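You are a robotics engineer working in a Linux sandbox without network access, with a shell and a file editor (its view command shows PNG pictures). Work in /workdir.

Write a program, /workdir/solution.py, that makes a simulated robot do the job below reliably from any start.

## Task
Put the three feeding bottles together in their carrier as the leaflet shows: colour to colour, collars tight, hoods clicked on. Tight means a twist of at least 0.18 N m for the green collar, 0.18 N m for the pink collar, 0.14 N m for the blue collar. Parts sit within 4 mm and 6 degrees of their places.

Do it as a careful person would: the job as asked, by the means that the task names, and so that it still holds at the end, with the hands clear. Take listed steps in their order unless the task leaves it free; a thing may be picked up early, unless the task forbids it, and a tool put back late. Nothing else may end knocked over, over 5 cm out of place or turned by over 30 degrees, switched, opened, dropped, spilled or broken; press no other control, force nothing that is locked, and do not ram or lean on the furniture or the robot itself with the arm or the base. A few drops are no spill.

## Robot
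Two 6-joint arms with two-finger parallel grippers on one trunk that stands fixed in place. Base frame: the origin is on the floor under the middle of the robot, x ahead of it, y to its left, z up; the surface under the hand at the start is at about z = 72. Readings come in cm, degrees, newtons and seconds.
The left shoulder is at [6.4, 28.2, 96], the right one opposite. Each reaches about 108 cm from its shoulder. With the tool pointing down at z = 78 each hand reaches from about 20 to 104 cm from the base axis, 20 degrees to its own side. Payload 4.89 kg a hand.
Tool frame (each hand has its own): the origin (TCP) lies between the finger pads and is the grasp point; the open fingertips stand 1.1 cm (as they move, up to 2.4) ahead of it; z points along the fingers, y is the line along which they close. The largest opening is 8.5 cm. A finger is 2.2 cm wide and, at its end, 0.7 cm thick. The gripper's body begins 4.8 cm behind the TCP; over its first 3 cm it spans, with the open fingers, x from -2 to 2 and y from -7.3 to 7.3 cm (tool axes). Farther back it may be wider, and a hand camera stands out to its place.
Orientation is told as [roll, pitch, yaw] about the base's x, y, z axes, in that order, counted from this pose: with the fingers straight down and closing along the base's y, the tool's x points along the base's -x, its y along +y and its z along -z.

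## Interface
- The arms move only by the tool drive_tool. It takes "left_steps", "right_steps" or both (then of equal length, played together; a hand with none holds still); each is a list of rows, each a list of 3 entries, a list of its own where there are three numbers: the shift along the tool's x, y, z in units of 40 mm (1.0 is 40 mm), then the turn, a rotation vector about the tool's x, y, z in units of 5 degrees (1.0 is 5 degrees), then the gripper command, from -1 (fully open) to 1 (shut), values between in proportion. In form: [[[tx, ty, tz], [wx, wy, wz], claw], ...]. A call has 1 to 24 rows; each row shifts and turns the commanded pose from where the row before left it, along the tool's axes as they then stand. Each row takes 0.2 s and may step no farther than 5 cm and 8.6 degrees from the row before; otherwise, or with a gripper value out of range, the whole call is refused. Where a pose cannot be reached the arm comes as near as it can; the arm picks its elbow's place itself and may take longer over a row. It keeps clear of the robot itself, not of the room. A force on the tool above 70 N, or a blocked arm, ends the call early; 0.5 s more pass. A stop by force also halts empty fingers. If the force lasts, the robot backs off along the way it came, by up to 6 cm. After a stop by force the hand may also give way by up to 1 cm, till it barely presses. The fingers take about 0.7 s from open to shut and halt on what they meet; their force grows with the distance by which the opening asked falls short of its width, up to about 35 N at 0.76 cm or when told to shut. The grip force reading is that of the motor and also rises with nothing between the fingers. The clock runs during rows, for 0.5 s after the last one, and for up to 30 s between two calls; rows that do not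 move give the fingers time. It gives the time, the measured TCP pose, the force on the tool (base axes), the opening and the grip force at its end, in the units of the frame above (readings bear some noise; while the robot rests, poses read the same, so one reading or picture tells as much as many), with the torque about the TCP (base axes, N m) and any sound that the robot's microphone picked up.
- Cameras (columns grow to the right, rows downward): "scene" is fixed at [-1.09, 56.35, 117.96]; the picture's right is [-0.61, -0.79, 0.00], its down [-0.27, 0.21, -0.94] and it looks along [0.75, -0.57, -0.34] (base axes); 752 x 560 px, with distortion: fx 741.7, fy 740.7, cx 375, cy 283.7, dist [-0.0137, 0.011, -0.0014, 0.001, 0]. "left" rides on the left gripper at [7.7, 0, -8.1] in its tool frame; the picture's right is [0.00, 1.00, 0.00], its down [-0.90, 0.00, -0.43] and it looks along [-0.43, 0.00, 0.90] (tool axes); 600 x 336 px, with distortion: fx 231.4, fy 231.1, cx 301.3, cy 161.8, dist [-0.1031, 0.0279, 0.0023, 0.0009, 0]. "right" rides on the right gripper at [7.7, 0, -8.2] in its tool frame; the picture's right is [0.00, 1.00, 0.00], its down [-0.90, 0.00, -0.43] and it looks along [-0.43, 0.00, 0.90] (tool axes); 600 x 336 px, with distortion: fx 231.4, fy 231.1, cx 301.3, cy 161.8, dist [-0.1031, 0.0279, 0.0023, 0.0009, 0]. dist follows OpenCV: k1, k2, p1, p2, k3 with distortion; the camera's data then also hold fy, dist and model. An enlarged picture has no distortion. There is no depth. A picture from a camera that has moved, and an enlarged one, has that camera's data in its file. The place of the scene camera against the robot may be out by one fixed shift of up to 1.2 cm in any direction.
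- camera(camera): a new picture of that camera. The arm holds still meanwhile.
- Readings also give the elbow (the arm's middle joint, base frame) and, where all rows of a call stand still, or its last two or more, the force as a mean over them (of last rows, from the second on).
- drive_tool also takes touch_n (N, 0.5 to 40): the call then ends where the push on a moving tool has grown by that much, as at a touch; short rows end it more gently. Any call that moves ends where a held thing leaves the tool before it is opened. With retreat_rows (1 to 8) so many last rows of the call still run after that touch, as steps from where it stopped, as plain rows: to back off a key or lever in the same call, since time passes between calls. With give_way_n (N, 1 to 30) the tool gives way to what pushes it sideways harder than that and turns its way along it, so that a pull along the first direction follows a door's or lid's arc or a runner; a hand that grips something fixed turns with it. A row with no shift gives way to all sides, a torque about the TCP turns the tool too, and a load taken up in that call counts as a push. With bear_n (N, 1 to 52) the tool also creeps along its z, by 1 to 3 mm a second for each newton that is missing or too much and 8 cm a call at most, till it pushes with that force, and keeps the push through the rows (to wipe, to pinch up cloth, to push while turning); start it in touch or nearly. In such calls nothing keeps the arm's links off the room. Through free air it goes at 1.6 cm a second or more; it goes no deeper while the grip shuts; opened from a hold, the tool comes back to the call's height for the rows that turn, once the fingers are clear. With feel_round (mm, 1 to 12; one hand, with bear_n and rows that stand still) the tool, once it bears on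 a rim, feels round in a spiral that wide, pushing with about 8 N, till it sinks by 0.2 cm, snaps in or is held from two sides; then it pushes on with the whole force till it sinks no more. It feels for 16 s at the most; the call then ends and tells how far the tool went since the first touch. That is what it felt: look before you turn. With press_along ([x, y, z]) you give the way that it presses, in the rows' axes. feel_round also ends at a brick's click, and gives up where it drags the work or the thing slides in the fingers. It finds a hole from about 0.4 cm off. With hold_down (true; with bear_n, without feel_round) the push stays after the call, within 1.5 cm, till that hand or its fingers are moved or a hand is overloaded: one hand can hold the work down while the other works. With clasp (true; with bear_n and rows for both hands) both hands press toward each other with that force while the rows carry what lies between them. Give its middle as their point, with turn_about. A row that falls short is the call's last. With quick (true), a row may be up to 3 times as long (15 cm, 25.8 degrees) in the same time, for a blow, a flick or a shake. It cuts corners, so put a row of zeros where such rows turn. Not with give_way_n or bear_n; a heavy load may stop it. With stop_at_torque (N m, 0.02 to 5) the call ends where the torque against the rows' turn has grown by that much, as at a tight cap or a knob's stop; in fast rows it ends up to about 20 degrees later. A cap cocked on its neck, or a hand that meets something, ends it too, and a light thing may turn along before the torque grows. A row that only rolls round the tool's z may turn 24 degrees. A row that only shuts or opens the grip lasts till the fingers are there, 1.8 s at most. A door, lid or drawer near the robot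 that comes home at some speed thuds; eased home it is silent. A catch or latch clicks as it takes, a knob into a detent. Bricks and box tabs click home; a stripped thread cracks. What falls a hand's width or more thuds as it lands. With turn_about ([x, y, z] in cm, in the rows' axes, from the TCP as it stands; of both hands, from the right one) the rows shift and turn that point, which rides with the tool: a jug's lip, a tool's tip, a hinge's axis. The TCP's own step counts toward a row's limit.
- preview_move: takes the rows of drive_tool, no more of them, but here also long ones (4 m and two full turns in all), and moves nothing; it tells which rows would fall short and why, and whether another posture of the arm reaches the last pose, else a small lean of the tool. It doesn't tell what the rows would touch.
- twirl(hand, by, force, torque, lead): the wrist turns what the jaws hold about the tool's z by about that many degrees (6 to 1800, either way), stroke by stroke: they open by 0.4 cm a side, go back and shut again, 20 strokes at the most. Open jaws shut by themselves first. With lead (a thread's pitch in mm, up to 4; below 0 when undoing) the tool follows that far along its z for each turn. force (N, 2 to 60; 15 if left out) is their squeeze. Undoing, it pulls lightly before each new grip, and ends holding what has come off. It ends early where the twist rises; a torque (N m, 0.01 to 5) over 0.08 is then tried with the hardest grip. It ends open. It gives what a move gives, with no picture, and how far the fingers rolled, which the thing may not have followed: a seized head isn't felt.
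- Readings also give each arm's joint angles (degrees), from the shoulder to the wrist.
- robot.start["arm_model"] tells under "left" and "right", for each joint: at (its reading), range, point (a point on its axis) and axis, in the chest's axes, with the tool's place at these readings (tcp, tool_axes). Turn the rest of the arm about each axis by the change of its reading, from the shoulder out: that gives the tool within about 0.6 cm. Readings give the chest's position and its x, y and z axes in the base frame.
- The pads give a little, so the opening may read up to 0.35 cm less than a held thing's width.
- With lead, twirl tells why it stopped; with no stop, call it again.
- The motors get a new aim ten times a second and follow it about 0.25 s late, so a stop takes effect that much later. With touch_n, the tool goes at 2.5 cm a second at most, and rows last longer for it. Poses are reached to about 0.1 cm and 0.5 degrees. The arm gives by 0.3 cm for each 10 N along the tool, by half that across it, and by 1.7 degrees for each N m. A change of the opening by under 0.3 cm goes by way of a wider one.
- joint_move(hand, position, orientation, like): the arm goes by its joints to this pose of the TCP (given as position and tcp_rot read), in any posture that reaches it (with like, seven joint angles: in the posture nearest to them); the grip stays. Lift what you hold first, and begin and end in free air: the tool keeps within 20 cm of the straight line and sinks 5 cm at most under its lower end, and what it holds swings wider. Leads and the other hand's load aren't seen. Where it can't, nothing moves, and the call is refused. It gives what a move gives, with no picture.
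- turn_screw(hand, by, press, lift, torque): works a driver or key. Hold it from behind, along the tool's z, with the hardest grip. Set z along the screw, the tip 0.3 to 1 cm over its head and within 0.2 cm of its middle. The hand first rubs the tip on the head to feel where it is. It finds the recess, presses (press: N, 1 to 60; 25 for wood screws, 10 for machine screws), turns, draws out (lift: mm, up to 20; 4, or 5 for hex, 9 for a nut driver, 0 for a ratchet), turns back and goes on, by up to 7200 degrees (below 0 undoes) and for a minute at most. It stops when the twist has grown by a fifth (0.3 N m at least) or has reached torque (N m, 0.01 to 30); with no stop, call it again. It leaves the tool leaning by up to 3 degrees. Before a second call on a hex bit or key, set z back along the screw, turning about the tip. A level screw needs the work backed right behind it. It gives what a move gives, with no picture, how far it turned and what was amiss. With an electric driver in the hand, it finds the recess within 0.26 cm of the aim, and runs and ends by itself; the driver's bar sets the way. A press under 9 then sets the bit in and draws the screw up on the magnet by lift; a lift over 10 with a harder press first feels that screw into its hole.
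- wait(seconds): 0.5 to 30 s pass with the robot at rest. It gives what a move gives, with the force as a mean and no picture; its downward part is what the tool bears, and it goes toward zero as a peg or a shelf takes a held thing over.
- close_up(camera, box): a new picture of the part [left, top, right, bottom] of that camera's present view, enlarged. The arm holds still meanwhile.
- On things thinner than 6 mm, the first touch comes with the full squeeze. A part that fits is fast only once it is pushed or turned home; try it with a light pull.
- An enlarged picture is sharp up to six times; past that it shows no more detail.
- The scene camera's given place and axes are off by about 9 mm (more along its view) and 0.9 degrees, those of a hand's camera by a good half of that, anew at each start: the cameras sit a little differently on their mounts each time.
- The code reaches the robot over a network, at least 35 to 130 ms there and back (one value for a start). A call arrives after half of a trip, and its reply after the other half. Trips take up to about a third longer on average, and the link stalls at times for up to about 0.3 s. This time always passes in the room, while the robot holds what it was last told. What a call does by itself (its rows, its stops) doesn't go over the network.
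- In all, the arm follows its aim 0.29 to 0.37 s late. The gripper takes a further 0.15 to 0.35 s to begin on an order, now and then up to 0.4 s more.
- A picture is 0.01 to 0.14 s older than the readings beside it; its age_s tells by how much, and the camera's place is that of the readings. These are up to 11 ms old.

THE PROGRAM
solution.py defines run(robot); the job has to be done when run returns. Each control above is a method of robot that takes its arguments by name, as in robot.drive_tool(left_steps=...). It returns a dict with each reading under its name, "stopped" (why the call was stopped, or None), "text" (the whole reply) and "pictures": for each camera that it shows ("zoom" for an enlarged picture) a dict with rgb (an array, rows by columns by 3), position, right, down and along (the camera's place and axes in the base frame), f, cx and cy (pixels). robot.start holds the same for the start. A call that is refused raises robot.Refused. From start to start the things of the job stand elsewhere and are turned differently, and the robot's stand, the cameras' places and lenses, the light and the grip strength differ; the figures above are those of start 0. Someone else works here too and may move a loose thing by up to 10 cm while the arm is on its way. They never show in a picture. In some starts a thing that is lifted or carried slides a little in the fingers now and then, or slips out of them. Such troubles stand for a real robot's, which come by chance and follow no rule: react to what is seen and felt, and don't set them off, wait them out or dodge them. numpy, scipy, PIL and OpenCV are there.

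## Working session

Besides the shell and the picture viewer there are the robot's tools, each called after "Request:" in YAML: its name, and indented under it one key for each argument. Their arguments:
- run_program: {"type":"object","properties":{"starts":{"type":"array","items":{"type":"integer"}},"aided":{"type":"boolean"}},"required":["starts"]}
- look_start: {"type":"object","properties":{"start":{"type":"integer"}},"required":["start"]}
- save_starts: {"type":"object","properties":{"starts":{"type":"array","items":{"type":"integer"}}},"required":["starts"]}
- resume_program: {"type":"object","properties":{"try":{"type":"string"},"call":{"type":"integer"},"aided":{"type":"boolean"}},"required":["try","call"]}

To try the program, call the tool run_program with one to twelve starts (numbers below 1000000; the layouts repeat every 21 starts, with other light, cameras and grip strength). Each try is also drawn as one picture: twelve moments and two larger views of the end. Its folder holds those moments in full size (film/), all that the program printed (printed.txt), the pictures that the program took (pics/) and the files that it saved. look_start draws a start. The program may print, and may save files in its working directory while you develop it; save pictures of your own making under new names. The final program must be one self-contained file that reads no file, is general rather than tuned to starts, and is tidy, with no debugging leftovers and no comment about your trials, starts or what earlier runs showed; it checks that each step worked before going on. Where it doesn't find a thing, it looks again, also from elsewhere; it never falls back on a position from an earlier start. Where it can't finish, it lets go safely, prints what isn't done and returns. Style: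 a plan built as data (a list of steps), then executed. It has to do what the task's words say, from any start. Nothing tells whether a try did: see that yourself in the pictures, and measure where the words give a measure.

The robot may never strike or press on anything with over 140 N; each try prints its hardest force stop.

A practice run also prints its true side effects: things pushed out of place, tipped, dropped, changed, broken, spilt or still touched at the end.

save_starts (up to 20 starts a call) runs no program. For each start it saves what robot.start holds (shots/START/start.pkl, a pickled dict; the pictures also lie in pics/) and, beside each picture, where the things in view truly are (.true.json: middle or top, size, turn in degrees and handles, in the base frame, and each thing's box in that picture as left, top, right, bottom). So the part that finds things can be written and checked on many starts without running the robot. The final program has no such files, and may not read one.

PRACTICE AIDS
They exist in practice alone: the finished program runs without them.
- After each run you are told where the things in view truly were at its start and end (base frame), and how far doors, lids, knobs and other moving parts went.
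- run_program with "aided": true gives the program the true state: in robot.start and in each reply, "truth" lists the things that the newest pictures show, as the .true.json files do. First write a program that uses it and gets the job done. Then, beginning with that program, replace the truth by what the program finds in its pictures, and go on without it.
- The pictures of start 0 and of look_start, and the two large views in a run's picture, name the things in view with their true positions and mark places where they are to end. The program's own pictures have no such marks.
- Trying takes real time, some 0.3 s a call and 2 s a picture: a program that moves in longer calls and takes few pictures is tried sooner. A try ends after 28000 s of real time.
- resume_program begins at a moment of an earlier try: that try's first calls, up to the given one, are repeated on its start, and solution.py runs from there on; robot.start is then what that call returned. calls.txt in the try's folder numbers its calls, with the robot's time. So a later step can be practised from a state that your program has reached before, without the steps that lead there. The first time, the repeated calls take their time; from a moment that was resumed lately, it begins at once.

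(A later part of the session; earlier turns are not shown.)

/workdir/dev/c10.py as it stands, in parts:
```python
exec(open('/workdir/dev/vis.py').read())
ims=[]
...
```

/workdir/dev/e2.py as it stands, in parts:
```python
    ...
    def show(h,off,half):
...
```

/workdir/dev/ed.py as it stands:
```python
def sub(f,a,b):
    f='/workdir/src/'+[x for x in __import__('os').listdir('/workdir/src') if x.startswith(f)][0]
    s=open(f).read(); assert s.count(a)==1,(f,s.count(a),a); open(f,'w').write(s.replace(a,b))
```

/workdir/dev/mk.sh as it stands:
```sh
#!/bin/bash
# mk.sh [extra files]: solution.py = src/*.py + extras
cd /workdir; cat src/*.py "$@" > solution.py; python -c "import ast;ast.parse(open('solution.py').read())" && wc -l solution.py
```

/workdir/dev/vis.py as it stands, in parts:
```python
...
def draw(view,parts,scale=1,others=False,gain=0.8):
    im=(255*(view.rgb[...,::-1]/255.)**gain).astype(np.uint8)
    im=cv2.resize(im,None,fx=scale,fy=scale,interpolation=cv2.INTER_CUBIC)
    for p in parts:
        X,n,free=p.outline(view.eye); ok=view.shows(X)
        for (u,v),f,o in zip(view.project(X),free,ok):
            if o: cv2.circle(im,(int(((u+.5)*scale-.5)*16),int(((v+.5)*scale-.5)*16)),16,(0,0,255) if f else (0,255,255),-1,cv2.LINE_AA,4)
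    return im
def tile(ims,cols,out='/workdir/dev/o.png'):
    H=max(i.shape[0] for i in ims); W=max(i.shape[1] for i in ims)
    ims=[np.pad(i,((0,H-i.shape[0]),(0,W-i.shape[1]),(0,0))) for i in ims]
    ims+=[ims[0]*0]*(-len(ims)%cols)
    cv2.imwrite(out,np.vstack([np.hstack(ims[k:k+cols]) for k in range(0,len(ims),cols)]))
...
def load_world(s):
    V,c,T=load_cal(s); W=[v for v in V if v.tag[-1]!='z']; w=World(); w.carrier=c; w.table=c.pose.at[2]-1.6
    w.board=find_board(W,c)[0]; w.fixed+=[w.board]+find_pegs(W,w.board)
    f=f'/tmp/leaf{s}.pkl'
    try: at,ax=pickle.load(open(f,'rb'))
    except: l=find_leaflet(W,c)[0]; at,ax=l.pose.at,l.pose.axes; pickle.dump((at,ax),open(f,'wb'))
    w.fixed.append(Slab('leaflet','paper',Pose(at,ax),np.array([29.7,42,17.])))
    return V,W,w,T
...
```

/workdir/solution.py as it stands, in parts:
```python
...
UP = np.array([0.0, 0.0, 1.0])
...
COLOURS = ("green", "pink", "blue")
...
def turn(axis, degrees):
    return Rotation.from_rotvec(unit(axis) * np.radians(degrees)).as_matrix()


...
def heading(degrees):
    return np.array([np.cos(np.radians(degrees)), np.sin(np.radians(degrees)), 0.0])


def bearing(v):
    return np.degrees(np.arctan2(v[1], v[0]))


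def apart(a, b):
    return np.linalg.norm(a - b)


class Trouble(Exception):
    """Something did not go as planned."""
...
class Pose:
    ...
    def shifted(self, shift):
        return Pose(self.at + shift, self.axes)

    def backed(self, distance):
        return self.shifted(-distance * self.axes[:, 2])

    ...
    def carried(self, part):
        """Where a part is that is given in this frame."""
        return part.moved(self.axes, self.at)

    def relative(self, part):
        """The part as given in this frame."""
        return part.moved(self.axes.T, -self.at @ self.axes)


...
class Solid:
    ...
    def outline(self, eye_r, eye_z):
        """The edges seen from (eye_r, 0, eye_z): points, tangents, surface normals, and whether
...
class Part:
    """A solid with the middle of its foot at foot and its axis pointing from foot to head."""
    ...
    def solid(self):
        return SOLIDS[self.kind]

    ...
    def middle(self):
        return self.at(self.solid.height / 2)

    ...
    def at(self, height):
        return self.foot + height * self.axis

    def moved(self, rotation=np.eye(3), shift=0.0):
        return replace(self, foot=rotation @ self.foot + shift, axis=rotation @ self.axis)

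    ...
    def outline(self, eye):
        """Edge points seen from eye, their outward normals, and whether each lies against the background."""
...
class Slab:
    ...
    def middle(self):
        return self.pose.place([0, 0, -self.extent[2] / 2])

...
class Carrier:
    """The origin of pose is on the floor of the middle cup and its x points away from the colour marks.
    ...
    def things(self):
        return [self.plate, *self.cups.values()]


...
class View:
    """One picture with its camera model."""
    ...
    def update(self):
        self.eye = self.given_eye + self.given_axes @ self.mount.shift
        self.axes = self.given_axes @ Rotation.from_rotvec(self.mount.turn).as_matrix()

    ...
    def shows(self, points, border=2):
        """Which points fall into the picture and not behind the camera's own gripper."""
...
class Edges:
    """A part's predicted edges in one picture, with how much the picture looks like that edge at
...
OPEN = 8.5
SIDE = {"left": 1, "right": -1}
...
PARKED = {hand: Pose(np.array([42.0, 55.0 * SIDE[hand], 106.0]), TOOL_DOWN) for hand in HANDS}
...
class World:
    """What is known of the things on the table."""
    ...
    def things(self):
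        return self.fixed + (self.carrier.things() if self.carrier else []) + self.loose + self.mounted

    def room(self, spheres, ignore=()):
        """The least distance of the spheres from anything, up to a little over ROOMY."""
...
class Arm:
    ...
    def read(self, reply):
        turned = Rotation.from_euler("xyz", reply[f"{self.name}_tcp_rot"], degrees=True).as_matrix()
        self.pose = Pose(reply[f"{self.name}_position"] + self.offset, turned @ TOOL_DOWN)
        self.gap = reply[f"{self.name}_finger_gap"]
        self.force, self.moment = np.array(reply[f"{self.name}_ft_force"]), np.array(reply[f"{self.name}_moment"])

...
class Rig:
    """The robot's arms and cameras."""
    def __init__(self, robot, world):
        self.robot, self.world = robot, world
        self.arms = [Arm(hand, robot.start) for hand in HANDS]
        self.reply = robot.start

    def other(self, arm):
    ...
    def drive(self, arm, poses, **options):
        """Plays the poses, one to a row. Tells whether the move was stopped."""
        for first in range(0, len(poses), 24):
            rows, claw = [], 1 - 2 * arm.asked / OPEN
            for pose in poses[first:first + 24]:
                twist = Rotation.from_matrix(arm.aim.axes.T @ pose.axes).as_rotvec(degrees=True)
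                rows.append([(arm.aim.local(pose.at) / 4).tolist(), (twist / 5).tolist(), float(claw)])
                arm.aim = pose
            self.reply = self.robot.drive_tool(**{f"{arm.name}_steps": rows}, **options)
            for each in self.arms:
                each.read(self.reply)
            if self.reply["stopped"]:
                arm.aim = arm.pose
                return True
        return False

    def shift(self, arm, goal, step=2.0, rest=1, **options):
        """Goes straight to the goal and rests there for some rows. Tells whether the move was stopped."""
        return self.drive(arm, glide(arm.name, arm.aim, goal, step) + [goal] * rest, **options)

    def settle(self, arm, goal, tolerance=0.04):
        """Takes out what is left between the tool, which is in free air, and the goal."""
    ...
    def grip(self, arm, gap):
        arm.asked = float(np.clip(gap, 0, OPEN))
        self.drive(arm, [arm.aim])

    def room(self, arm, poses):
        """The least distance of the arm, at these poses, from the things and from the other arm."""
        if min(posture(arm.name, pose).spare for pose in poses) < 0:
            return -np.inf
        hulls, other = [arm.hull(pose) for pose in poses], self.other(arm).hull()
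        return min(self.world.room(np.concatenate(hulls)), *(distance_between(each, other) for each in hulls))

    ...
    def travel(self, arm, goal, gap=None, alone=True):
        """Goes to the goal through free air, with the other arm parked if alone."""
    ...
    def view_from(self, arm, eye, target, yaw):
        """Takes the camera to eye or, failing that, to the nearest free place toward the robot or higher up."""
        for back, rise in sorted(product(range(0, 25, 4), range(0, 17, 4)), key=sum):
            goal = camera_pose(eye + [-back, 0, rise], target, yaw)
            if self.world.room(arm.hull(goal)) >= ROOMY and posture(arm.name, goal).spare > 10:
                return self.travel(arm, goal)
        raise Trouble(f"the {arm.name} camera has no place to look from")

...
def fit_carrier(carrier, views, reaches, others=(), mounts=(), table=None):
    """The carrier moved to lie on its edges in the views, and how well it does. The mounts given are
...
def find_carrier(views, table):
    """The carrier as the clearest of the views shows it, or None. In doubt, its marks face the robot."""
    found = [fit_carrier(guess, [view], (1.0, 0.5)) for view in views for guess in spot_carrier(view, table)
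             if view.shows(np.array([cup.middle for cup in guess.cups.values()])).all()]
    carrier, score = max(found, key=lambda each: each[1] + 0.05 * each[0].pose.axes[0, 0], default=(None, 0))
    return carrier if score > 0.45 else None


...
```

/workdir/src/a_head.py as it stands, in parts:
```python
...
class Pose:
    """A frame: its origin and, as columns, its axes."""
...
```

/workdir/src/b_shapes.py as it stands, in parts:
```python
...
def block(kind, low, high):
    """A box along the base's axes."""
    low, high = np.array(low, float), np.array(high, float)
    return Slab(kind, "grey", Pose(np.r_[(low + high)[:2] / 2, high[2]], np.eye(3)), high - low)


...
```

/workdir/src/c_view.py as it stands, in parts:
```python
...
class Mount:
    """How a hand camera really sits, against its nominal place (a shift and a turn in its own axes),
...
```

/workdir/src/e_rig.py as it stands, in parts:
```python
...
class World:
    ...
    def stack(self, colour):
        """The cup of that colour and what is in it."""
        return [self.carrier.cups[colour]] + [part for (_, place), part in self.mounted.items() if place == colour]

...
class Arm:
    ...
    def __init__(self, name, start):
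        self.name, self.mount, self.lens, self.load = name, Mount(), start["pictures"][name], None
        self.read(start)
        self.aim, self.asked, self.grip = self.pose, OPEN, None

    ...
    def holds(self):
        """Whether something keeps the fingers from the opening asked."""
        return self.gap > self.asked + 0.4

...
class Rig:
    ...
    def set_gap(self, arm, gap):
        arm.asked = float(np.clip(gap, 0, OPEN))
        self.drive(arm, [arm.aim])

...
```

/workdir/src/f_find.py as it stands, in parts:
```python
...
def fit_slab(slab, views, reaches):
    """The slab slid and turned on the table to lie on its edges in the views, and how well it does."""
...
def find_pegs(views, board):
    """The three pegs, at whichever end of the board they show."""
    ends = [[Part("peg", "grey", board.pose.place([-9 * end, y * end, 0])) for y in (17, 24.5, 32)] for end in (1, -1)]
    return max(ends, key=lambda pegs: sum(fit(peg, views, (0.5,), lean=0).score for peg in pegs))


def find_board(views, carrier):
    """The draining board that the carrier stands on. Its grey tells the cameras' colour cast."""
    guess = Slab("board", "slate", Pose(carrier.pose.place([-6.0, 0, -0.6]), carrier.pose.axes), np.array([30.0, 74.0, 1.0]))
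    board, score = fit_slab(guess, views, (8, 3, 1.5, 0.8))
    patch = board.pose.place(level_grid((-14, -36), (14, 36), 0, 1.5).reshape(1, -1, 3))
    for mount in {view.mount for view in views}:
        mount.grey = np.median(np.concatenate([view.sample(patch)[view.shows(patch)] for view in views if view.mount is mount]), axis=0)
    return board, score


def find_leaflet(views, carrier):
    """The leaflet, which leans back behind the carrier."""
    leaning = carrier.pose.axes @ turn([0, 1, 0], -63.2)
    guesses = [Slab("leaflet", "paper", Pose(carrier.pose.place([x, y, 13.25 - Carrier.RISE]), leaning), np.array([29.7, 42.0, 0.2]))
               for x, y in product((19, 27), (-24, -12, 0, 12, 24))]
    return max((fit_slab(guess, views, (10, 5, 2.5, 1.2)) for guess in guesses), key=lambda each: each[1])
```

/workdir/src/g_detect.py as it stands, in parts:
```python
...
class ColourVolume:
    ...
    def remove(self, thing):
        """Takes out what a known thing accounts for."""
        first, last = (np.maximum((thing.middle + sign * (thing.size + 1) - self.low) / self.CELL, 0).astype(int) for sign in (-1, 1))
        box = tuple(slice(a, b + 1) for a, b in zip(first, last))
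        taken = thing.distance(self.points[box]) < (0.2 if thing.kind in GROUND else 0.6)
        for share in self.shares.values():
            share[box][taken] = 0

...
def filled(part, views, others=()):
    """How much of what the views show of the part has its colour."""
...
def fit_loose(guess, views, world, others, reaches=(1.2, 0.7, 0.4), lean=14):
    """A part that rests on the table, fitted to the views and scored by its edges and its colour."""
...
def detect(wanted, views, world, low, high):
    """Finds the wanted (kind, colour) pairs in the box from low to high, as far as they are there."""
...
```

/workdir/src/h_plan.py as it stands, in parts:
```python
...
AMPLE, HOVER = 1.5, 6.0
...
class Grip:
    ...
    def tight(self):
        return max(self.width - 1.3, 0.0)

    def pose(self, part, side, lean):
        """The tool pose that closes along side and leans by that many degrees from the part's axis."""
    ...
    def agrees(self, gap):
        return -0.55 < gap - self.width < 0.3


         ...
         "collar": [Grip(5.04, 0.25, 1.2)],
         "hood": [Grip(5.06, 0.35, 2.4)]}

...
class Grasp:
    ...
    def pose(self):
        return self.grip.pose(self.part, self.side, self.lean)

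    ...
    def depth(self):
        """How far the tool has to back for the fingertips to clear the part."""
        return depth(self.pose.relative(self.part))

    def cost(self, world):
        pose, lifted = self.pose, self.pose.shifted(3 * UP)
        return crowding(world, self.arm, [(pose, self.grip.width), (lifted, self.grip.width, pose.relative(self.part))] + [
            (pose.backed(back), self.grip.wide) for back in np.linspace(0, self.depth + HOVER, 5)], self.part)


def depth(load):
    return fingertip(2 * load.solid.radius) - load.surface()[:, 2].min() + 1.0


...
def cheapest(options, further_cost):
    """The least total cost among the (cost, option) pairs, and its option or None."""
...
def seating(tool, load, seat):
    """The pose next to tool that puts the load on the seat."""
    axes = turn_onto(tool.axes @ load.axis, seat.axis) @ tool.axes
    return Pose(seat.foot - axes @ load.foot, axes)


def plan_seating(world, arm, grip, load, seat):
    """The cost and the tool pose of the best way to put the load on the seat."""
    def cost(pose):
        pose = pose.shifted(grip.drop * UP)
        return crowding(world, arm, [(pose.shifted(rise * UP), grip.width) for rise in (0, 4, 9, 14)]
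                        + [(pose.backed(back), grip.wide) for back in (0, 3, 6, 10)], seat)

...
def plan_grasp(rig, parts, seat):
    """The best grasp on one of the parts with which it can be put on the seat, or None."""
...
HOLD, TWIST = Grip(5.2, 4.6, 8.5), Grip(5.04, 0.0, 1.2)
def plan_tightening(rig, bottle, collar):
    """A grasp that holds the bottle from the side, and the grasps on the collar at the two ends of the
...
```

```bash
cd /workdir && sed -i 's/Grip(5.06, 0.35, 2.4)/Grip(5.06, 0.5, 2.4)/' src/h_plan.py && cat > src/i_job.py <<'E'
# ---------------------------------------------------------------- the job

@dataclass(frozen=True)
class Seat:
    """Where a kind of part goes: what it is centred on, how high its foot ends over the cup's floor, how far
    over that it first meets anything, and the push in newtons that takes it home."""
    on: str
    height: float
    entry: float
    push: float


SEATS = {"bottle": Seat("cup", 0.0, 3.2, 8), "tube": Seat("bottle", 3.7, 1.0, 5), "teat": Seat("tube", 11.45, 0.9, 6),
         "collar": Seat("bottle", 10.7, 1.1, 8), "hood": Seat("collar", 11.3, 0.9, 25)}
OWN_COLOURS = {"tube": "white", "teat": "amber"}
TIGHT = {"green": 0.18, "pink": 0.18, "blue": 0.14}
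TWIST_MARGIN, PITCH = 0.15, 0.3

# Places for the cameras as (eye, target, yaw). They are given from the middle cup and for the left hand.
OVER_TABLE = [((-22, 40, 38), (-8, 36, 0), 0), ((3, 42, 36), (0, 36, 0), 0), ((3, 14, 38), (-2, 14, 0), 0), ((-22, 12, 38), (-8, 14, 0), 0)]
NEAR_CARRIER = [((-3, 12, 25), (-3, 0, 0), -90), ((-22, 0, 24), (-2, 0, 0), 0), ((-4, 0, 26), (-3, 0, 0), 0), ((-6, -9, 25), (-2, 0, 0), 70)]
ELSEWHERE = [(0, 0, 0), (8, -9, -4), (-5, 9, -2), (4, 16, 2)]


class Changed(Trouble):
    """The things are not where they were last seen."""


def colour_of(kind, place):
    return OWN_COLOURS.get(kind, place)


class Job:
    """The steps of the job. Each checks its own result and raises Trouble if that is not as it should be."""

    def __init__(self, robot):
        self.world = World()
        self.rig = Rig(robot, self.world)
        self.tight, self.surveyed, self.just_surveyed = set(), False, False

    # ------------------------------------------------------------ looking

    def tour(self, arm, places, offset=(0, 0, 0)):
        """Takes the camera to each of the places in turn."""
        mirror = np.array([1, SIDE[arm.name], 1])
        for eye, target, yaw in places:
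            origin = self.world.carrier.pose.at
            self.rig.view_from(arm, origin + np.add(eye, offset) * mirror, origin + target * mirror, yaw * mirror[1])
            yield

    def set_up(self):
        """Finds the carrier, calibrates the cameras on it and finds everything else."""
        world, rig = self.world, self.rig
        world.fixed = [block("unknown", (25, -80, world.table), (115, 80, 99))]
        for (x, y), arm in product(((52, 4), (66, -6), (40, 20), (75, 25)), rig.arms):
            eye = np.array([x, y * SIDE[arm.name], 115.0])
            rig.view_from(arm, eye, eye + [12, 0, -42], 0)
            world.carrier = find_carrier([rig.look(arm)], world.table)
            if world.carrier:
                break
        else:
            raise Trouble("the carrier is not to be seen")
        behind = world.carrier.pose.at[0] + 18
        world.fixed = [block("unknown", (20, -70, world.table), (100, 70, 83)), block("unknown", (behind, -70, world.table), (behind + 20, 70, 98.5))]
        views, zooms = [], []
        for arm in rig.arms:
            for i, _ in enumerate(self.tour(arm, OVER_TABLE + NEAR_CARRIER)):
                views.append(rig.look(arm))
                zooms += [rig.look(arm, (dot.foot + 2 * cup.middle) / 3, 5)
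                          for dot, cup in zip(world.carrier.dots, world.carrier.cups.values()) if i > 1]
        mounts = [arm.mount for arm in rig.arms]
        carrier, score = fit_carrier(world.carrier, zooms, (2, 1.2, 0.7, 0.4, 0.25, 0.2), mounts=mounts, table=world.table)
        if score < 0.35:
            raise Trouble("the cameras could not be calibrated on the carrier")
        for view in views:
            view.update()
        world.carrier, world.table = carrier, carrier.pose.at[2] - Carrier.RISE
        world.board = find_board(views, carrier)
        world.fixed = [world.board, *find_pegs(views, world.board), find_leaflet(views, carrier)]
        self.find_parts([view for view in views if view.eye[2] > world.table + 32])

    def missing(self):
        """The kinds and colours of the parts that are neither in their places, nor held, nor known to lie about."""
        wanted = Counter((kind, colour_of(kind, place)) for kind, place in product(SEATS, COLOURS))
        known = [*self.world.loose, *self.world.mounted.values(), *(arm.load for arm in self.rig.arms if arm.load)]
        return list((wanted - Counter((part.kind, part.colour) for part in known)).elements())

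    def find_parts(self, views):
        world = self.world
        world.loose = []
        world.loose = detect(self.missing(), views, world, world.board.pose.at[:2] - [26, 62], world.board.pose.at[:2] + [34, 62])
        self.surveyed = not self.missing()

    def survey(self):
        """Finds the carrier and the loose parts anew, looking from elsewhere while any is missing."""
        world = self.world
        for offset in ELSEWHERE:
            views = [self.rig.look(arm) for arm in self.rig.arms for _ in self.tour(arm, OVER_TABLE, offset)]
            old, mounted = world.carrier, list(world.mounted.values())
            new, score = fit_carrier(old, views, (1.5, 0.8, 0.4), mounted)
            if score < 0.35:
                new = fit_carrier(find_carrier(views, world.table) or old, views, (1.5, 0.8, 0.4))[0]
            world.carrier = new
            world.mounted = {key: new.pose.carried(old.pose.relative(part)) for key, part in world.mounted.items()}
            self.find_parts(views)
            if self.surveyed:
                break
        self.surveyed = self.just_surveyed = True

    def check_around(self, arm, point, radius):
        """Makes sure that no loose part near the point has been moved."""
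        near = [part for part in self.world.loose if apart(part.middle[:2], point[:2]) < radius]
        if near and not self.just_surveyed:
            view = self.rig.look(arm)
            for part in near:
                others = [thing for thing in self.world.things() if isinstance(thing, Part) and thing is not part]
                if Edges(part, view, 0.5, others).share > 0.7 and filled(part, [view], others) < 0.2:
                    raise Changed(f"the {part.name} has been moved")

    def sight_loose(self, part, views):
        """Measures a loose part afresh."""
        seen = fit_loose(part, views, self.world, self.world.things(), (1.0, 0.5, 0.25), lean=6)
        if seen.score < 0.15:
            raise Changed(f"the {part.name} is not where it was")
        self.world.loose[self.world.loose.index(part)] = seen
        return seen

    def sight_standing(self, arm, part):
        """Measures afresh where a cup, or a part in its place, stands."""
        view = self.rig.look(arm, part.middle, part.size + 1)
        seen = fit(part, [view], (0.8, 0.4, 0.2), self.world.things(), 0, lambda _: [(UP, _.foot, part.foot[2], 0.002)])
        if seen.score < 0.25 or apart(seen.foot, part.foot) > 0.6 and not self.just_surveyed:
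            raise Changed(f"the {part.name} in the carrier is not where it was")
        return seen

    def sight_load(self, arm):
        """Measures how the part sits between the fingers. Tells by how much that has changed."""
        before, arm.load = arm.load, None
        guess, side = arm.pose.carried(before), arm.pose.axes[:, 1]
        view = self.rig.look(arm, guess.middle, guess.size + 0.5)
        arm.load = before

        def centred(part):
            return [(side, part.at(height), side @ arm.pose.at, 0.01) for height in (arm.grip.low, arm.grip.high)]

        for reaches, lean in (((0.5, 0.3, 0.15), 4), ((2.0, 1.0, 0.5, 0.25), 20)):
            seen = fit(guess, [view], reaches, lean=lean, prior=centred)
            if seen.score > 0.3:
                arm.load = arm.pose.relative(seen)
                return max(apart(seen.at(height), guess.at(height)) for height in (0, seen.solid.height))
        raise Trouble(f"the {guess.name} cannot be made out between the fingers")

    # ------------------------------------------------------------ handling

    def reach(self, grasp, sight):
        """Brings the open fingers round a part, which sight(part, views) measures on the way."""
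        rig, arm, views = self.rig, grasp.arm, []
        for back in (HOVER, 0):
            goal = grasp.pose.backed(grasp.depth + back)
            if rig.shift(arm, goal):
                raise Changed(f"the {arm.name} hand met something")
            rig.settle(arm, goal, 0.15 if back else 0.04)
            views.append(rig.look(arm, grasp.part.middle, grasp.part.size + 1))
            before, grasp = grasp, replace(grasp, part=sight(grasp.part, views))
            if apart(grasp.pose.at, before.pose.at) > 0.7 or grasp.cost(self.world) == np.inf:
                raise Trouble(f"the {grasp.part.name} needs another grasp")
        rig.settle(arm, grasp.pose.backed(grasp.depth))
        arm.way_out = grasp.depth
        if rig.shift(arm, grasp.pose, step=0.5, touch_n=6):
            raise Changed(f"the fingers met something at the {grasp.part.name}")
        rig.settle(arm, grasp.pose)
        return grasp

    def let_go(self, arm):
        """Opens the fingers and draws them back."""
        self.rig.set_gap(arm, arm.grip.wide)
        arm.load = None
        self.rig.shift(arm, arm.aim.backed(arm.way_out), step=1.0)
        arm.way_out = 0.0

    def take(self, parts, seat):
        """Picks up the one of the parts that is easiest to put on the seat. Tells which arm has it."""
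        rig = self.rig
        grasp = plan_grasp(rig, parts, seat)
        if grasp is None:
            raise Changed(f"there is no way to take the {seat.name}")
        arm = grasp.arm
        arm.grip = grasp.grip
        rig.travel(arm, grasp.pose.backed(grasp.depth + HOVER), grasp.grip.wide)
        self.check_around(arm, grasp.part.middle, 20)
        grasp = self.reach(grasp, self.sight_loose)
        self.just_surveyed = False
        rig.set_gap(arm, grasp.grip.tight)
        if not grasp.grip.agrees(arm.gap):
            raise Changed(f"the fingers missed the {seat.name}")
        self.world.loose.remove(grasp.part)
        arm.load = grasp.pose.relative(grasp.part)
        rig.shift(arm, arm.aim.shifted(3 * UP), step=0.8)
        arm.way_out = 0.0
        return arm

    def lookout(self, arm, above, base):
        """A pose beside above from which the camera sees base past the load."""
        def hidden(pose):
            view = View(arm.lens, arm.mount, pose, arm.gap, arm.load)
            return 1 - view.shows(base.outline(view.eye)[0]).mean() if self.rig.room(arm, [pose]) > 1.0 else np.inf

        shifts = [distance * heading(degrees) + rise * UP for distance, degrees, rise in product((3, 6, 9), range(0, 360, 45), (0, 4))]
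        return cheapest([(np.linalg.norm(shift) / 60, above.shifted(shift)) for shift in shifts], hidden)[1] or above

    def lower(self, arm, goal, seat, rule):
        """Lowers the load from over the seat until it bears. Tells how far it is then from being home."""
        rig = self.rig
        rig.shift(arm, goal.shifted((rule.entry + arm.grip.drop + 0.6) * UP), step=0.5, touch_n=5)
        if not rig.reply["stopped"]:
            rig.settle(arm, goal.shifted((rule.entry + arm.grip.drop + 0.6) * UP))
            rig.shift(arm, goal.shifted(-(0.4 + rule.push / 25) * UP), step=0.2, touch_n=rule.push)
        if not arm.holds():
            raise Changed(f"the {seat.name} has left the fingers")
        return arm.pose.carried(arm.load).foot[2] - seat.foot[2]

    def insert(self, arm, kind, place):
        """Puts the load into its place. Gives the seat."""
        world, rig, rule = self.world, self.rig, SEATS[kind]
        seat = self.seat(kind, place)
        top = max(part.at(part.solid.height)[2] for part in world.stack(place))
        over = (top + 1.0 - seat.foot[2]) * UP
        goal = plan_seating(world, arm, arm.grip, arm.load, seat)[1]
        if goal is None:
            raise Trouble(f"the {seat.name} cannot be put in as it is held")
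        base = world.stack(place)[(["cup", *SEATS]).index(rule.on)]
        rig.travel(arm, self.lookout(arm, goal.shifted(over + UP), base))
        seat.foot[:2] = self.sight_standing(arm, base).foot[:2]
        for _ in range(3):
            rig.shift(arm, goal.shifted(over + UP))
            change = self.sight_load(arm)
            goal = seating(goal, arm.load, seat)
            if change < 0.3:
                break
        rig.shift(arm, goal.shifted(over))
        rig.settle(arm, goal.shifted(over))
        short = self.lower(arm, goal, seat, rule)
        if short > arm.grip.drop + 0.35 or kind == "hood" and "snap" not in rig.heard:
            rig.shift(arm, goal.shifted(over), step=1.0)
            raise Trouble(f"the {seat.name} stopped {short:.1f} cm short of its place")
        arm.way_out = depth(arm.load)
        self.let_go(arm)
        return seat

    def seat(self, kind, place):
        return Part(kind, colour_of(kind, place), self.world.carrier.cups[place].foot + SEATS[kind].height * UP)

    def inspect(self, arm, seat, place):
        """Measures a part that should be on its seat, from where the hand is and from the front."""
        rig = self.rig
        rig.shift(arm, arm.aim.backed(3))
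        views = [rig.look(arm, seat.middle, seat.size + 1)]
        head = seat.at(seat.solid.height)
        rig.view_from(arm, head + [-19, 3 * SIDE[arm.name], 15], head - 2 * UP, 0)
        views.append(rig.look(arm, seat.middle, seat.size + 1))
        return fit(seat, views, (1.0, 0.5, 0.25), self.world.stack(place), lean=5)

    # ------------------------------------------------------------ the steps

    def put(self, kind, place):
        world, seat = self.world, self.seat(kind, place)
        arm = next((arm for arm in self.rig.arms if arm.load), None)
        arm = arm or self.take([part for part in world.loose if part.name == seat.name], seat)
        seat = world.mounted[kind, place] = self.insert(arm, kind, place)
        seen = self.inspect(arm, seat, place)
        if seen.score < 0.2 or apart(seen.middle, seat.middle) > 0.45 or seen.tilt > 7:
            del world.mounted[kind, place]
            raise Changed(f"the {seat.name} is not in its place")

    def stroke(self, turner, start, angle, torque):
        """Turns the collar clockwise by the angle at most. Tells whether the torque was reached."""
        rig, axis = self.rig, start.at

        def turned(degrees):
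            return start.turned(turn(UP, -degrees), axis).shifted(-degrees / 360 * PITCH * UP)

        rig.set_gap(turner, 0)
        if not TWIST.agrees(turner.gap):
            raise Changed("the fingers missed the collar")
        if not rig.drive(turner, [turned(degrees) for degrees in np.linspace(0, angle, angle // 4 + 1)[1:]], stop_at_torque=0.13):
            return False
        done = bearing(start.axes[:, 0] @ turn(UP, bearing(turner.pose.axes[:, 0])))
        for degrees in np.arange(done, angle + 2, 2):
            rig.drive(turner, [turned(degrees)] * 4)
            if turner.moment[2] >= torque:
                return True
        return False

    def tighten(self, _, place):
        world, rig = self.world, self.rig
        plan = plan_tightening(rig, world.mounted["bottle", place], world.mounted["collar", place])
        if plan is None:
            raise Changed(f"there is no way to hold the {place} bottle")
        hold, twist, angle = plan
        holder, turner = hold.arm, twist.arm
        holder.grip, turner.grip = HOLD, TWIST
        rig.travel(holder, hold.pose.backed(hold.depth + 2), HOLD.wide - 0.3)
        self.check_around(holder, hold.pose.backed(10).at, 25)
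        hold = replace(hold, part=self.sight_standing(holder, hold.part))
        rig.settle(holder, hold.pose.backed(hold.depth))
        holder.way_out = hold.depth + 2
        if rig.shift(holder, hold.pose, step=0.5, touch_n=6):
            raise Changed(f"the fingers met something at the {place} bottle")
        rig.settle(holder, hold.pose)
        rig.set_gap(holder, 0)
        if not HOLD.agrees(holder.gap):
            raise Changed(f"the fingers missed the {place} bottle")
        rig.travel(turner, twist.pose.backed(7), TWIST.wide, alone=False)
        start = replace(twist, part=self.sight_standing(turner, twist.part)).pose
        rig.settle(turner, start.backed(4))
        turner.way_out = 7.0
        if rig.shift(turner, start, step=0.5, touch_n=6):
            raise Changed(f"the fingers met something at the {place} collar")
        for count in range(1200 // angle):
            rig.settle(turner, start, 0.07)
            if self.stroke(turner, start, angle, TIGHT[place] + TWIST_MARGIN):
                break
            rig.set_gap(turner, TWIST.wide - 0.3)
            rig.shift(turner, start)
        else:
            raise Trouble(f"the {place} collar does not tighten")
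        self.let_go(turner)
        self.let_go(holder)
        seat = replace(twist.part, foot=twist.part.foot - 0.6 * UP)
        seen = self.inspect(turner, seat, place)
        world.mounted["collar", place] = seat
        self.tight.add(place)

    def has(self, step):
        return step.place in self.tight if step.action is Job.tighten else (step.kind, step.place) in self.world.mounted

    def recover(self, trouble):
        """Gets the hands clear after a trouble, and notes what is no longer known."""
        for arm in sorted(self.rig.arms, key=lambda arm: -arm.pose.at[2]):
            if arm.load and not arm.holds():
                arm.load, self.surveyed = None, False
            if arm.way_out and not arm.load:
                self.let_go(arm)
        if isinstance(trouble, Changed):
            self.surveyed = False

    def clear_off(self):
        for arm in self.rig.arms:
            self.rig.travel(arm, PARKED[arm.name], alone=False)


E
cat > src/j_run.py <<'E'
# ---------------------------------------------------------------- the plan

@dataclass(frozen=True)
class Step:
    """stage is the step's number on the leaflet; within a stage the order is free."""
    stage: int
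    action: callable
    kind: str
    place: str

    def __str__(self):
        return f"{self.action.__name__} the {self.kind} at the {self.place} mark"


PLAN = [Step(stage, action, kind, place)
        for stage, (action, kind) in enumerate([(Job.put, "bottle"), (Job.put, "tube"), (Job.put, "teat"), (Job.put, "collar"),
                                                (Job.tighten, "collar"), (Job.put, "hood")])
        for place in COLOURS]
TRIES = 5


def execute(job, plan):
    """Works through the plan until it is done or a step keeps failing."""
    failures, step = Counter(), None
    while left := [step for step in plan if not job.has(step)]:
        if not any(arm.load for arm in job.rig.arms):
            step = min(left, key=lambda step: (step.stage, failures[step]))
        if failures[step] >= TRIES:
            return
        try:
            if job.world.board is None:
                job.set_up()
            if not job.surveyed:
                job.survey()
            step.action(job, step.kind, step.place)
        except Trouble as trouble:
            print(f"Trying to {step}: {trouble}.")
            failures[step] += 1
            job.recover(trouble)


def run(robot):
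    job = Job(robot)
    execute(job, PLAN)
    job.clear_off()
    left = [str(step) for step in PLAN if not job.has(step)]
    print("Not done: " + "; ".join(left) if left else "All three bottles are put together.")
E
python - <<'E'
exec(open('/workdir/dev/ed.py').read())
sub('e','self.aim, self.asked, self.grip = self.pose, OPEN, None','self.aim, self.asked, self.grip, self.way_out = self.pose, OPEN, None, 0.0')
sub('e','''        self.reply = robot.start
''','''        self.reply, self.heard = robot.start, ""
''')
sub('e','''        for first in range(0, len(poses), 24):''','''        self.heard = ""
        for first in range(0, len(poses), 24):''')
sub('e','''            for each in self.arms:
                each.read(self.reply)
''','''            self.heard += " ".join(line for line in self.reply["text"].splitlines() if line.startswith("heard"))
            for each in self.arms:
                each.read(self.reply)
''')
sub('f','''    return board, score
''','''    return board
''')
sub('f','board, score = fit_slab(guess, views, (8, 3, 1.5, 0.8))','board = fit_slab(guess, views, (8, 3, 1.5, 0.8))[0]')
sub('f','''    return max((fit_slab(guess, views, (10, 5, 2.5, 1.2)) for guess in guesses), key=lambda each: each[1])
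''','''    face = max((fit_slab(guess, views, (10, 5, 2.5, 1.2)) for guess in guesses), key=lambda each: each[1])[0]
    return replace(face, extent=face.extent + [0, 0, 17])
''')
sub('f','"""The leaflet, which leans back behind the carrier."""','"""The leaflet, which leans back behind the carrier, with its stand."""')
E
sed -i 's/find_board(W,c)\[0\]/find_board(W,c)/; s/find_leaflet(W,c)\[0\]/find_leaflet(W,c)/' dev/vis.py
cat > dev/dbg.py <<'E'

# ---- development logging
import pickle, time
LOG=open('log.txt','w'); VIEWS=[]; TRUTH={}
def log(*a): print(*a,file=LOG,flush=True)
def r2(x): return np.round(x,2).tolist()
def terr(p):
    n=p.kind if p.kind in('teat','tube') else p.colour
    C=[t for t in TRUTH.get('now') or [] if n in t['name'] and t['name'].split()[-1]==p.kind]
    if not C: return ''
    t=min(C,key=lambda t:apart(np.array(t['centre']),p.middle))
    return f"ERR {r2(p.middle-t['centre'])} tilt {p.tilt:.1f}/{t['tilt']}"
class Spy:
    def __init__(s,r): s.r=r; s.start=r.start; s.n=0; s.t=0
    def __getattr__(s,k):
        f=getattr(s.r,k)
        if not callable(f): return f
        def g(**kw):
            r=f(**kw); s.n+=1; s.t=r.get('time',s.t)
            if k in('camera','close_up'): TRUTH['now']=r.get('truth'); TRUTH['pic']=r['pictures'].get('zoom') or r['pictures'][kw['camera']]
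            else:
                ex=[l[:110] for l in r['text'].split('\n') if not l.startswith(('left_','right_','chest','time')) and 'joints allow' not in l and l.strip()]
                h='left' if 'left_steps' in kw else 'right'; o={a:b for a,b in kw.items() if 'steps' not in a}
                if ex or VERB: log('    #',s.n,h,o,r[h+'_position'],'gap',r[h+'_finger_gap'],'F',r[h+'_ft_force'],'M',r[h+'_moment'],ex)
            return r
        return g
VERB=False
def wrap(cls,name,show):
    f=getattr(cls,name)
    def g(*a,**k):
        try: r=f(*a,**k)
        except Trouble as e: log(f'  {name} TROUBLE #{SPY.n}',e); raise
        m=show(r,*a[1:],**k)
        if m is not None: log(f'  {name} #{SPY.n} t{SPY.t:.0f}',m)
        return r
    g.__name__=name; setattr(cls,name,g)
_fit=fit; _look=Rig.look; LAST={}
def fit(part,views,*a,**k):
    r=_fit(part,views,*a,**k); LAST['fit']=r
    if len(views)<3: VIEWS.append(dict(n=SPY.n,who=__import__('sys')._getframe(1).f_code.co_name,guess=(part.kind,part.colour,part.foot,part.axis),got=(r.foot,r.axis,r.score),views=[v.rec for v in views],truth=TRUTH.get('now')))
    return r
def look(s,arm,*a):
    v=_look(s,arm,*a); pic=dict(TRUTH['pic']); pic['rgb']=cv2.imencode('.jpg',pic['rgb'],[1,97])[1]
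    v.rec=dict(n=SPY.n,hand=arm.name,pic=pic,pose=(arm.pose.at,arm.pose.axes),gap=arm.gap,load=arm.load and (arm.load.kind,arm.load.colour,arm.load.foot,arm.load.axis),zoom=bool(a)); ALL.append(v.rec)
    return v
Rig.look=look; ALL=[]
wrap(Job,'sight_loose',lambda r,p,v:f'{r.name} sc {r.score:.2f} d {r2(r.middle-p.middle)} {terr(r)}')
wrap(Job,'sight_standing',lambda r,a,p:f'{r.name} sc {r.score:.2f} d {r2(r.middle-p.middle)} {terr(r)}')
wrap(Job,'sight_load',lambda r,a:f"gap {a.gap} sc {LAST['fit'].score:.2f} change {r:.2f} {terr(LAST['fit'])}")
wrap(Job,'inspect',lambda r,a,s,p:f'{r.name} sc {r.score:.2f} d {r2(r.middle-s.middle)} {terr(r)}')
wrap(Job,'lower',lambda r,a,*_:f'short {r:.2f} F {r2(a.force)}')
wrap(Job,'reach',lambda r,*a:f'{r.arm.name} w{r.grip.width} lean {r.lean}')
wrap(Job,'stroke',lambda r,a,s,an,t:f'{r} {an} M {r2(a.moment)} F {r2(a.force)}' if r or VERB else None)
wrap(Job,'find_parts',lambda r,v:' '.join(f'{p.kind[:2]}{p.score:.2f}' for p in JOB.world.loose))
_recover=Job.recover
def recover(s,t): log('TROUBLE',SPY.n,t); _recover(s,t)
Job.recover=recover
_init=Job.__init__
def init(s,r):
    global JOB; JOB=s; _init(s,r)
Job.__init__=init
_run=run
def run(robot):
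    global SPY; SPY=Spy(robot); t=time.process_time()
    try: _run(SPY)
    finally:
        log('cpu',round(time.process_time()-t),'calls',SPY.n,'time',SPY.t)
        pickle.dump(dict(fits=VIEWS,all=ALL,mounts={a.name:(a.mount.shift,a.mount.turn,a.mount.grey) for a in JOB.rig.arms}),open('fits.pkl','wb'))
E
dev/mk.sh dev/dbg.py; python -c "exec(open('solution.py').read())"; rm -f log.txt
```

```text
1717 solution.py
```

Request:
run_program:
  starts: [0]
  aided: true

```text
start 0: the program ran to its end; ended at 316 s after 237 calls; force stops 0; side effects: bottles vent0 is still touched; picture: runs/014_start0/film.png
truly, at the start (base frame, cm): green feeding bottle middle [82.6, 19.9, 78.6], turned 83.0 degrees; vent tube middle [52.2, 24.6, 76.3], turned -26.0 degrees; teat middle [66.7, 25.9, 75.0], turned -141.0 degrees; pink feeding bottle middle [55.8, 9.8, 78.6], turned -91.0 degrees; vent tube middle [77.4, 36.1, 76.3], turned 42.0 degrees; teat middle [50.3, -23.6, 74.0], turned -12.0 degrees; blue feeding bottle middle [54.2, 2.5, 78.6], turned -173.0 degrees; vent tube middle [73.9, 17.5, 74.2], turned -30.0 degrees; teat middle [54.8, 17.5, 75.0], turned 16.0 degrees; green collar middle [63.7, -1.7, 74.0], turned -62.0 degrees; green hood middle [79.7, -31.0, 75.5], turned -24.0 degrees; pink collar middle [52.3, -33.3, 73.7], turned -177.0 degrees; pink hood middle [59.8, -44.6, 74.5], turned 59.0 degrees; blue collar middle [68.7, -25.0, 74.0], turned 150.0 degrees; blue hood middle [77.2, -22.6, 75.5], turned -29.0 degrees; bottle carrier middle [73.9, -3.0, 74.9], turned -90.0 degrees
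truly, at the end (base frame, cm): green feeding bottle middle [74.4, 5.2, 79.2], turned 68.0 degrees; vent tube middle [41.7, 54.8, 99.9], turned -26.0 degrees; teat middle [66.7, 25.9, 75.0], turned -140.0 degrees; pink feeding bottle middle [74.5, -3.0, 79.2], turned 179.0 degrees; vent tube middle [77.4, 36.1, 76.3], turned 42.0 degrees; teat middle [50.3, -23.6, 74.0], turned -12.0 degrees; blue feeding bottle middle [74.5, -11.3, 79.2], turned -128.0 degrees; vent tube middle [73.9, 17.5, 74.2], turned -30.0 degrees; teat middle [54.8, 17.5, 75.0], turned 16.0 degrees; green collar middle [63.7, -1.7, 74.0], turned -62.0 degrees; green hood middle [79.7, -31.0, 75.5], turned -24.0 degrees; pink collar middle [52.3, -33.3, 73.7], turned -177.0 degrees; pink hood middle [59.8, -44.6, 74.5], turned 59.0 degrees; blue collar middle [68.7, -25.0, 74.0], turned 150.0 degrees; blue hood middle [77.2, -22.6, 75.5], turned -29.0 degrees
Trying to put the tube at the green mark: the white tube stopped 0.6 cm short of its place.
Trying to put the tube at the green mark: the white tube cannot be put in as it is held.
Trying to put the tube at the green mark: the white tube cannot be put in as it is held.
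Trying to put the tube at the green mark: the white tube cannot be put in as it is held.
Trying to put the tube at the green mark: the white tube cannot be put in as it is held.
Not done: put the tube at the green mark; put the tube at the pink mark; put the tube at the blue mark; put the teat at the green mark; put the teat at the pink mark; put the teat at the blue mark; put the collar at the green mark; put the collar at the pink mark; put the collar at the blue mark; tighten the collar at the green mark; tighten the collar at the pink mark; tighten the collar at the blue mark; put the hood at the green mark; put the hood at the pink mark; put the hood at the blue mark
```

```bash
cd /workdir && cat runs/014_start0/log.txt | cut -c1-230; ls runs/014_start0
```

```text
  find_parts #72 t56 bo0.63 bo0.47 bo0.47 ho0.77 co0.75 co0.75 co0.72 ho0.60 ho0.58 te0.65 tu0.61 te0.61 te0.58 tu0.32 tu0.28
  sight_loose #78 t90 green bottle sc 0.38 d [0.05, -0.01, -0.08] ERR [0.04, 0.01, 0.0] tilt 0.4/0
  sight_loose #84 t96 green bottle sc 0.41 d [-0.01, 0.01, -0.01] ERR [0.03, 0.02, -0.01] tilt 0.4/0
  reach #88 t103 left w5.2 lean 0
  sight_standing #92 t110 grey cup sc 0.41 d [0.0, 0.04, -0.0] 
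  sight_load #94 t112 gap 5.15 sc 0.50 change 0.08 ERR [-0.01, -0.02, 0.0] tilt 0.5/0
    # 105 left {'touch_n': 8} [74.46, 5.24, 81.19] gap 5.15 F [1.3, -0.6, 1.2] M [0.01, -0.05, -0.02] ['stopped in row 23 (left hand): the force on the tool changed by as much as was asked; the commanded pose now l']
  lower #105 t129 short 0.06 F [1.3, -0.6, 1.2]
  inspect #111 t136 green bottle sc 0.47 d [-0.05, -0.04, 0.04] ERR [0.05, 0.01, 0.0] tilt 0.7/0
  sight_loose #116 t141 pink bottle sc 0.41 d [-0.04, -0.01, 0.06] ERR [-0.03, 0.01, 0.08] tilt 0.4/0
  sight_loose #122 t147 pink bottle sc 0.45 d [-0.02, -0.01, 0.01] ERR [-0.05, -0.0, 0.09] tilt 0.6/0
  reach #131 t161 left w5.2 lean 0
  sight_standing #135 t169 grey cup sc 0.36 d [0.04, -0.04, -0.0] 
  sight_load #137 t171 gap 5.04 sc 0.52 change 0.10 ERR [-0.01, 0.01, -0.01] tilt 0.5/1
    # 148 left {'touch_n': 8} [74.51, -3.03, 81.34] gap 5.04 F [-0.2, -0.1, 1.6] M [-0.02, -0.01, -0.01] ['stopped in row 23 (left hand): the force on the tool changed by as much as was asked; the commanded pose now l']
  lower #148 t188 short 0.09 F [-0.2, -0.1, 1.6]
  inspect #154 t195 pink bottle sc 0.48 d [-0.03, 0.01, 0.07] ERR [0.02, -0.02, 0.04] tilt 0.2/0
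  sight_loose #160 t206 blue bottle sc 0.32 d [0.01, -0.0, 0.04] ERR [0.03, 0.02, 0.05] tilt 0.2/0
  sight_loose #166 t212 blue bottle sc 0.35 d [-0.02, -0.01, 0.02] ERR [0.01, 0.01, 0.07] tilt 0.3/0
  reach #171 t221 right w5.2 lean 0
  sight_standing #175 t229 grey cup sc 0.54 d [0.0, -0.06, 0.0] 
  sight_load #177 t230 gap 5.17 sc 0.57 change 0.12 ERR [0.03, -0.05, 0.09] tilt 0.4/1
    # 188 right {'touch_n': 8} [74.52, -11.14, 81.31] gap 5.17 F [0.0, -0.3, 1.0] M [0.06, -0.01, 0.0] ['stopped in row 23 (right hand): the force on the tool changed by as much as was asked; the commanded pose now ']
  lower #188 t247 short 0.11 F [0.0, -0.3, 1.0]
  inspect #194 t255 blue bottle sc 0.51 d [-0.02, 0.01, 0.05] ERR [-0.01, 0.06, 0.02] tilt 0.3/0
  sight_loose #200 t263 white tube sc 0.30 d [0.0, 0.03, -0.04] ERR [0.01, 0.05, 0.02] tilt 0.0/0
  sight_loose #206 t270 white tube sc 0.24 d [0.0, 0.01, -0.0] ERR [0.01, 0.06, 0.02] tilt 0.0/0
  reach #215 t281 left w1.5 lean 0
  sight_standing #219 t288 green bottle sc 0.42 d [-0.05, -0.06, 0.0] ERR [0.05, -0.01, -0.03] tilt 0.0/0
  sight_load #221 t290 gap 1.51 sc 0.32 change 0.55 ERR [-0.18, -0.01, 0.41] tilt 1.1/1
  sight_load #223 t291 gap 1.51 sc 0.35 change 0.12 ERR [-0.26, 0.08, 0.45] tilt 0.4/1
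    # 234 left {'touch_n': 5} [74.8, 5.09, 87.68] gap 1.51 F [-0.2, 0.9, 0.7] M [-0.02, 0.0, -0.01] ['stopped in row 9 (left hand): the force on the tool changed by as much as was asked; the commanded pose now li']
  lower #234 t308 short 0.55 F [-0.2, 0.9, 0.7]
TROUBLE 235 the white tube stopped 0.6 cm short of its place
TROUBLE 235 the white tube cannot be put in as it is held
TROUBLE 235 the white tube cannot be put in as it is held
TROUBLE 235 the white tube cannot be put in as it is held
TROUBLE 235 the white tube cannot be put in as it is held
cpu 31 calls 237 time 316.4
calls.txt
film
film.png
fits.pkl
log.txt
pics
printed.txt
solution.py
```

```bash
cd /workdir && cat > dev/fv.py <<'E'
# fv.py run n1 n2 ... : overlay of the last fit at/before each call number (guess blue, result red/yellow)
exec(open('/workdir/dev/vis.py').read())
def load_fits(run):
    D=pickle.load(open(glob.glob(f'/workdir/runs/{run}*/fits.pkl')[0],'rb')); M={}
    for h,m in D['mounts'].items(): M[h]=Mount(); M[h].shift,M[h].turn,M[h].grey=m
    def mk(r):
        p=dict(r['pic']); p['rgb']=cv2.imdecode(p['rgb'],1); v=View(p,M[r['hand']],Pose(*r['pose']),r['gap'],r['load'] and Part(*r['load'])); v.hand=r['hand']; v.n=r['n']; return v
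    return D,mk
if __name__=='__main__' and 'fv.py' in sys.argv[0]:
    D,mk=load_fits(sys.argv[1]); ims=[]
    for n in sys.argv[2:]:
        if n[0]=='v':
            r=[r for r in D['all'] if r['n']<=int(n[1:])][-1]; im=draw(mk(r),[]); cv2.putText(im,str(r['n']),(4,14),0,.5,(0,255,255)); ims.append(im); continue
        f=[f for f in D['fits'] if f['n']<=int(n)][-1]; g=Part(*f['guess']); p=replace(g,foot=f['got'][0],axis=f['got'][1])
        for r in f['views']:
            im=draw(mk(r),[p]); cv2.putText(im,f"{f['n']} {f['who']} {f['got'][2]:.2f}",(4,14),0,.5,(0,255,255)); ims.append(im)
    tile(ims,min(3,len(ims)))
E
```

```text
(no output)
```

```bash
cd /workdir && python dev/fv.py 014 206 219 223 94 111 175
```

```text
(no output)
```

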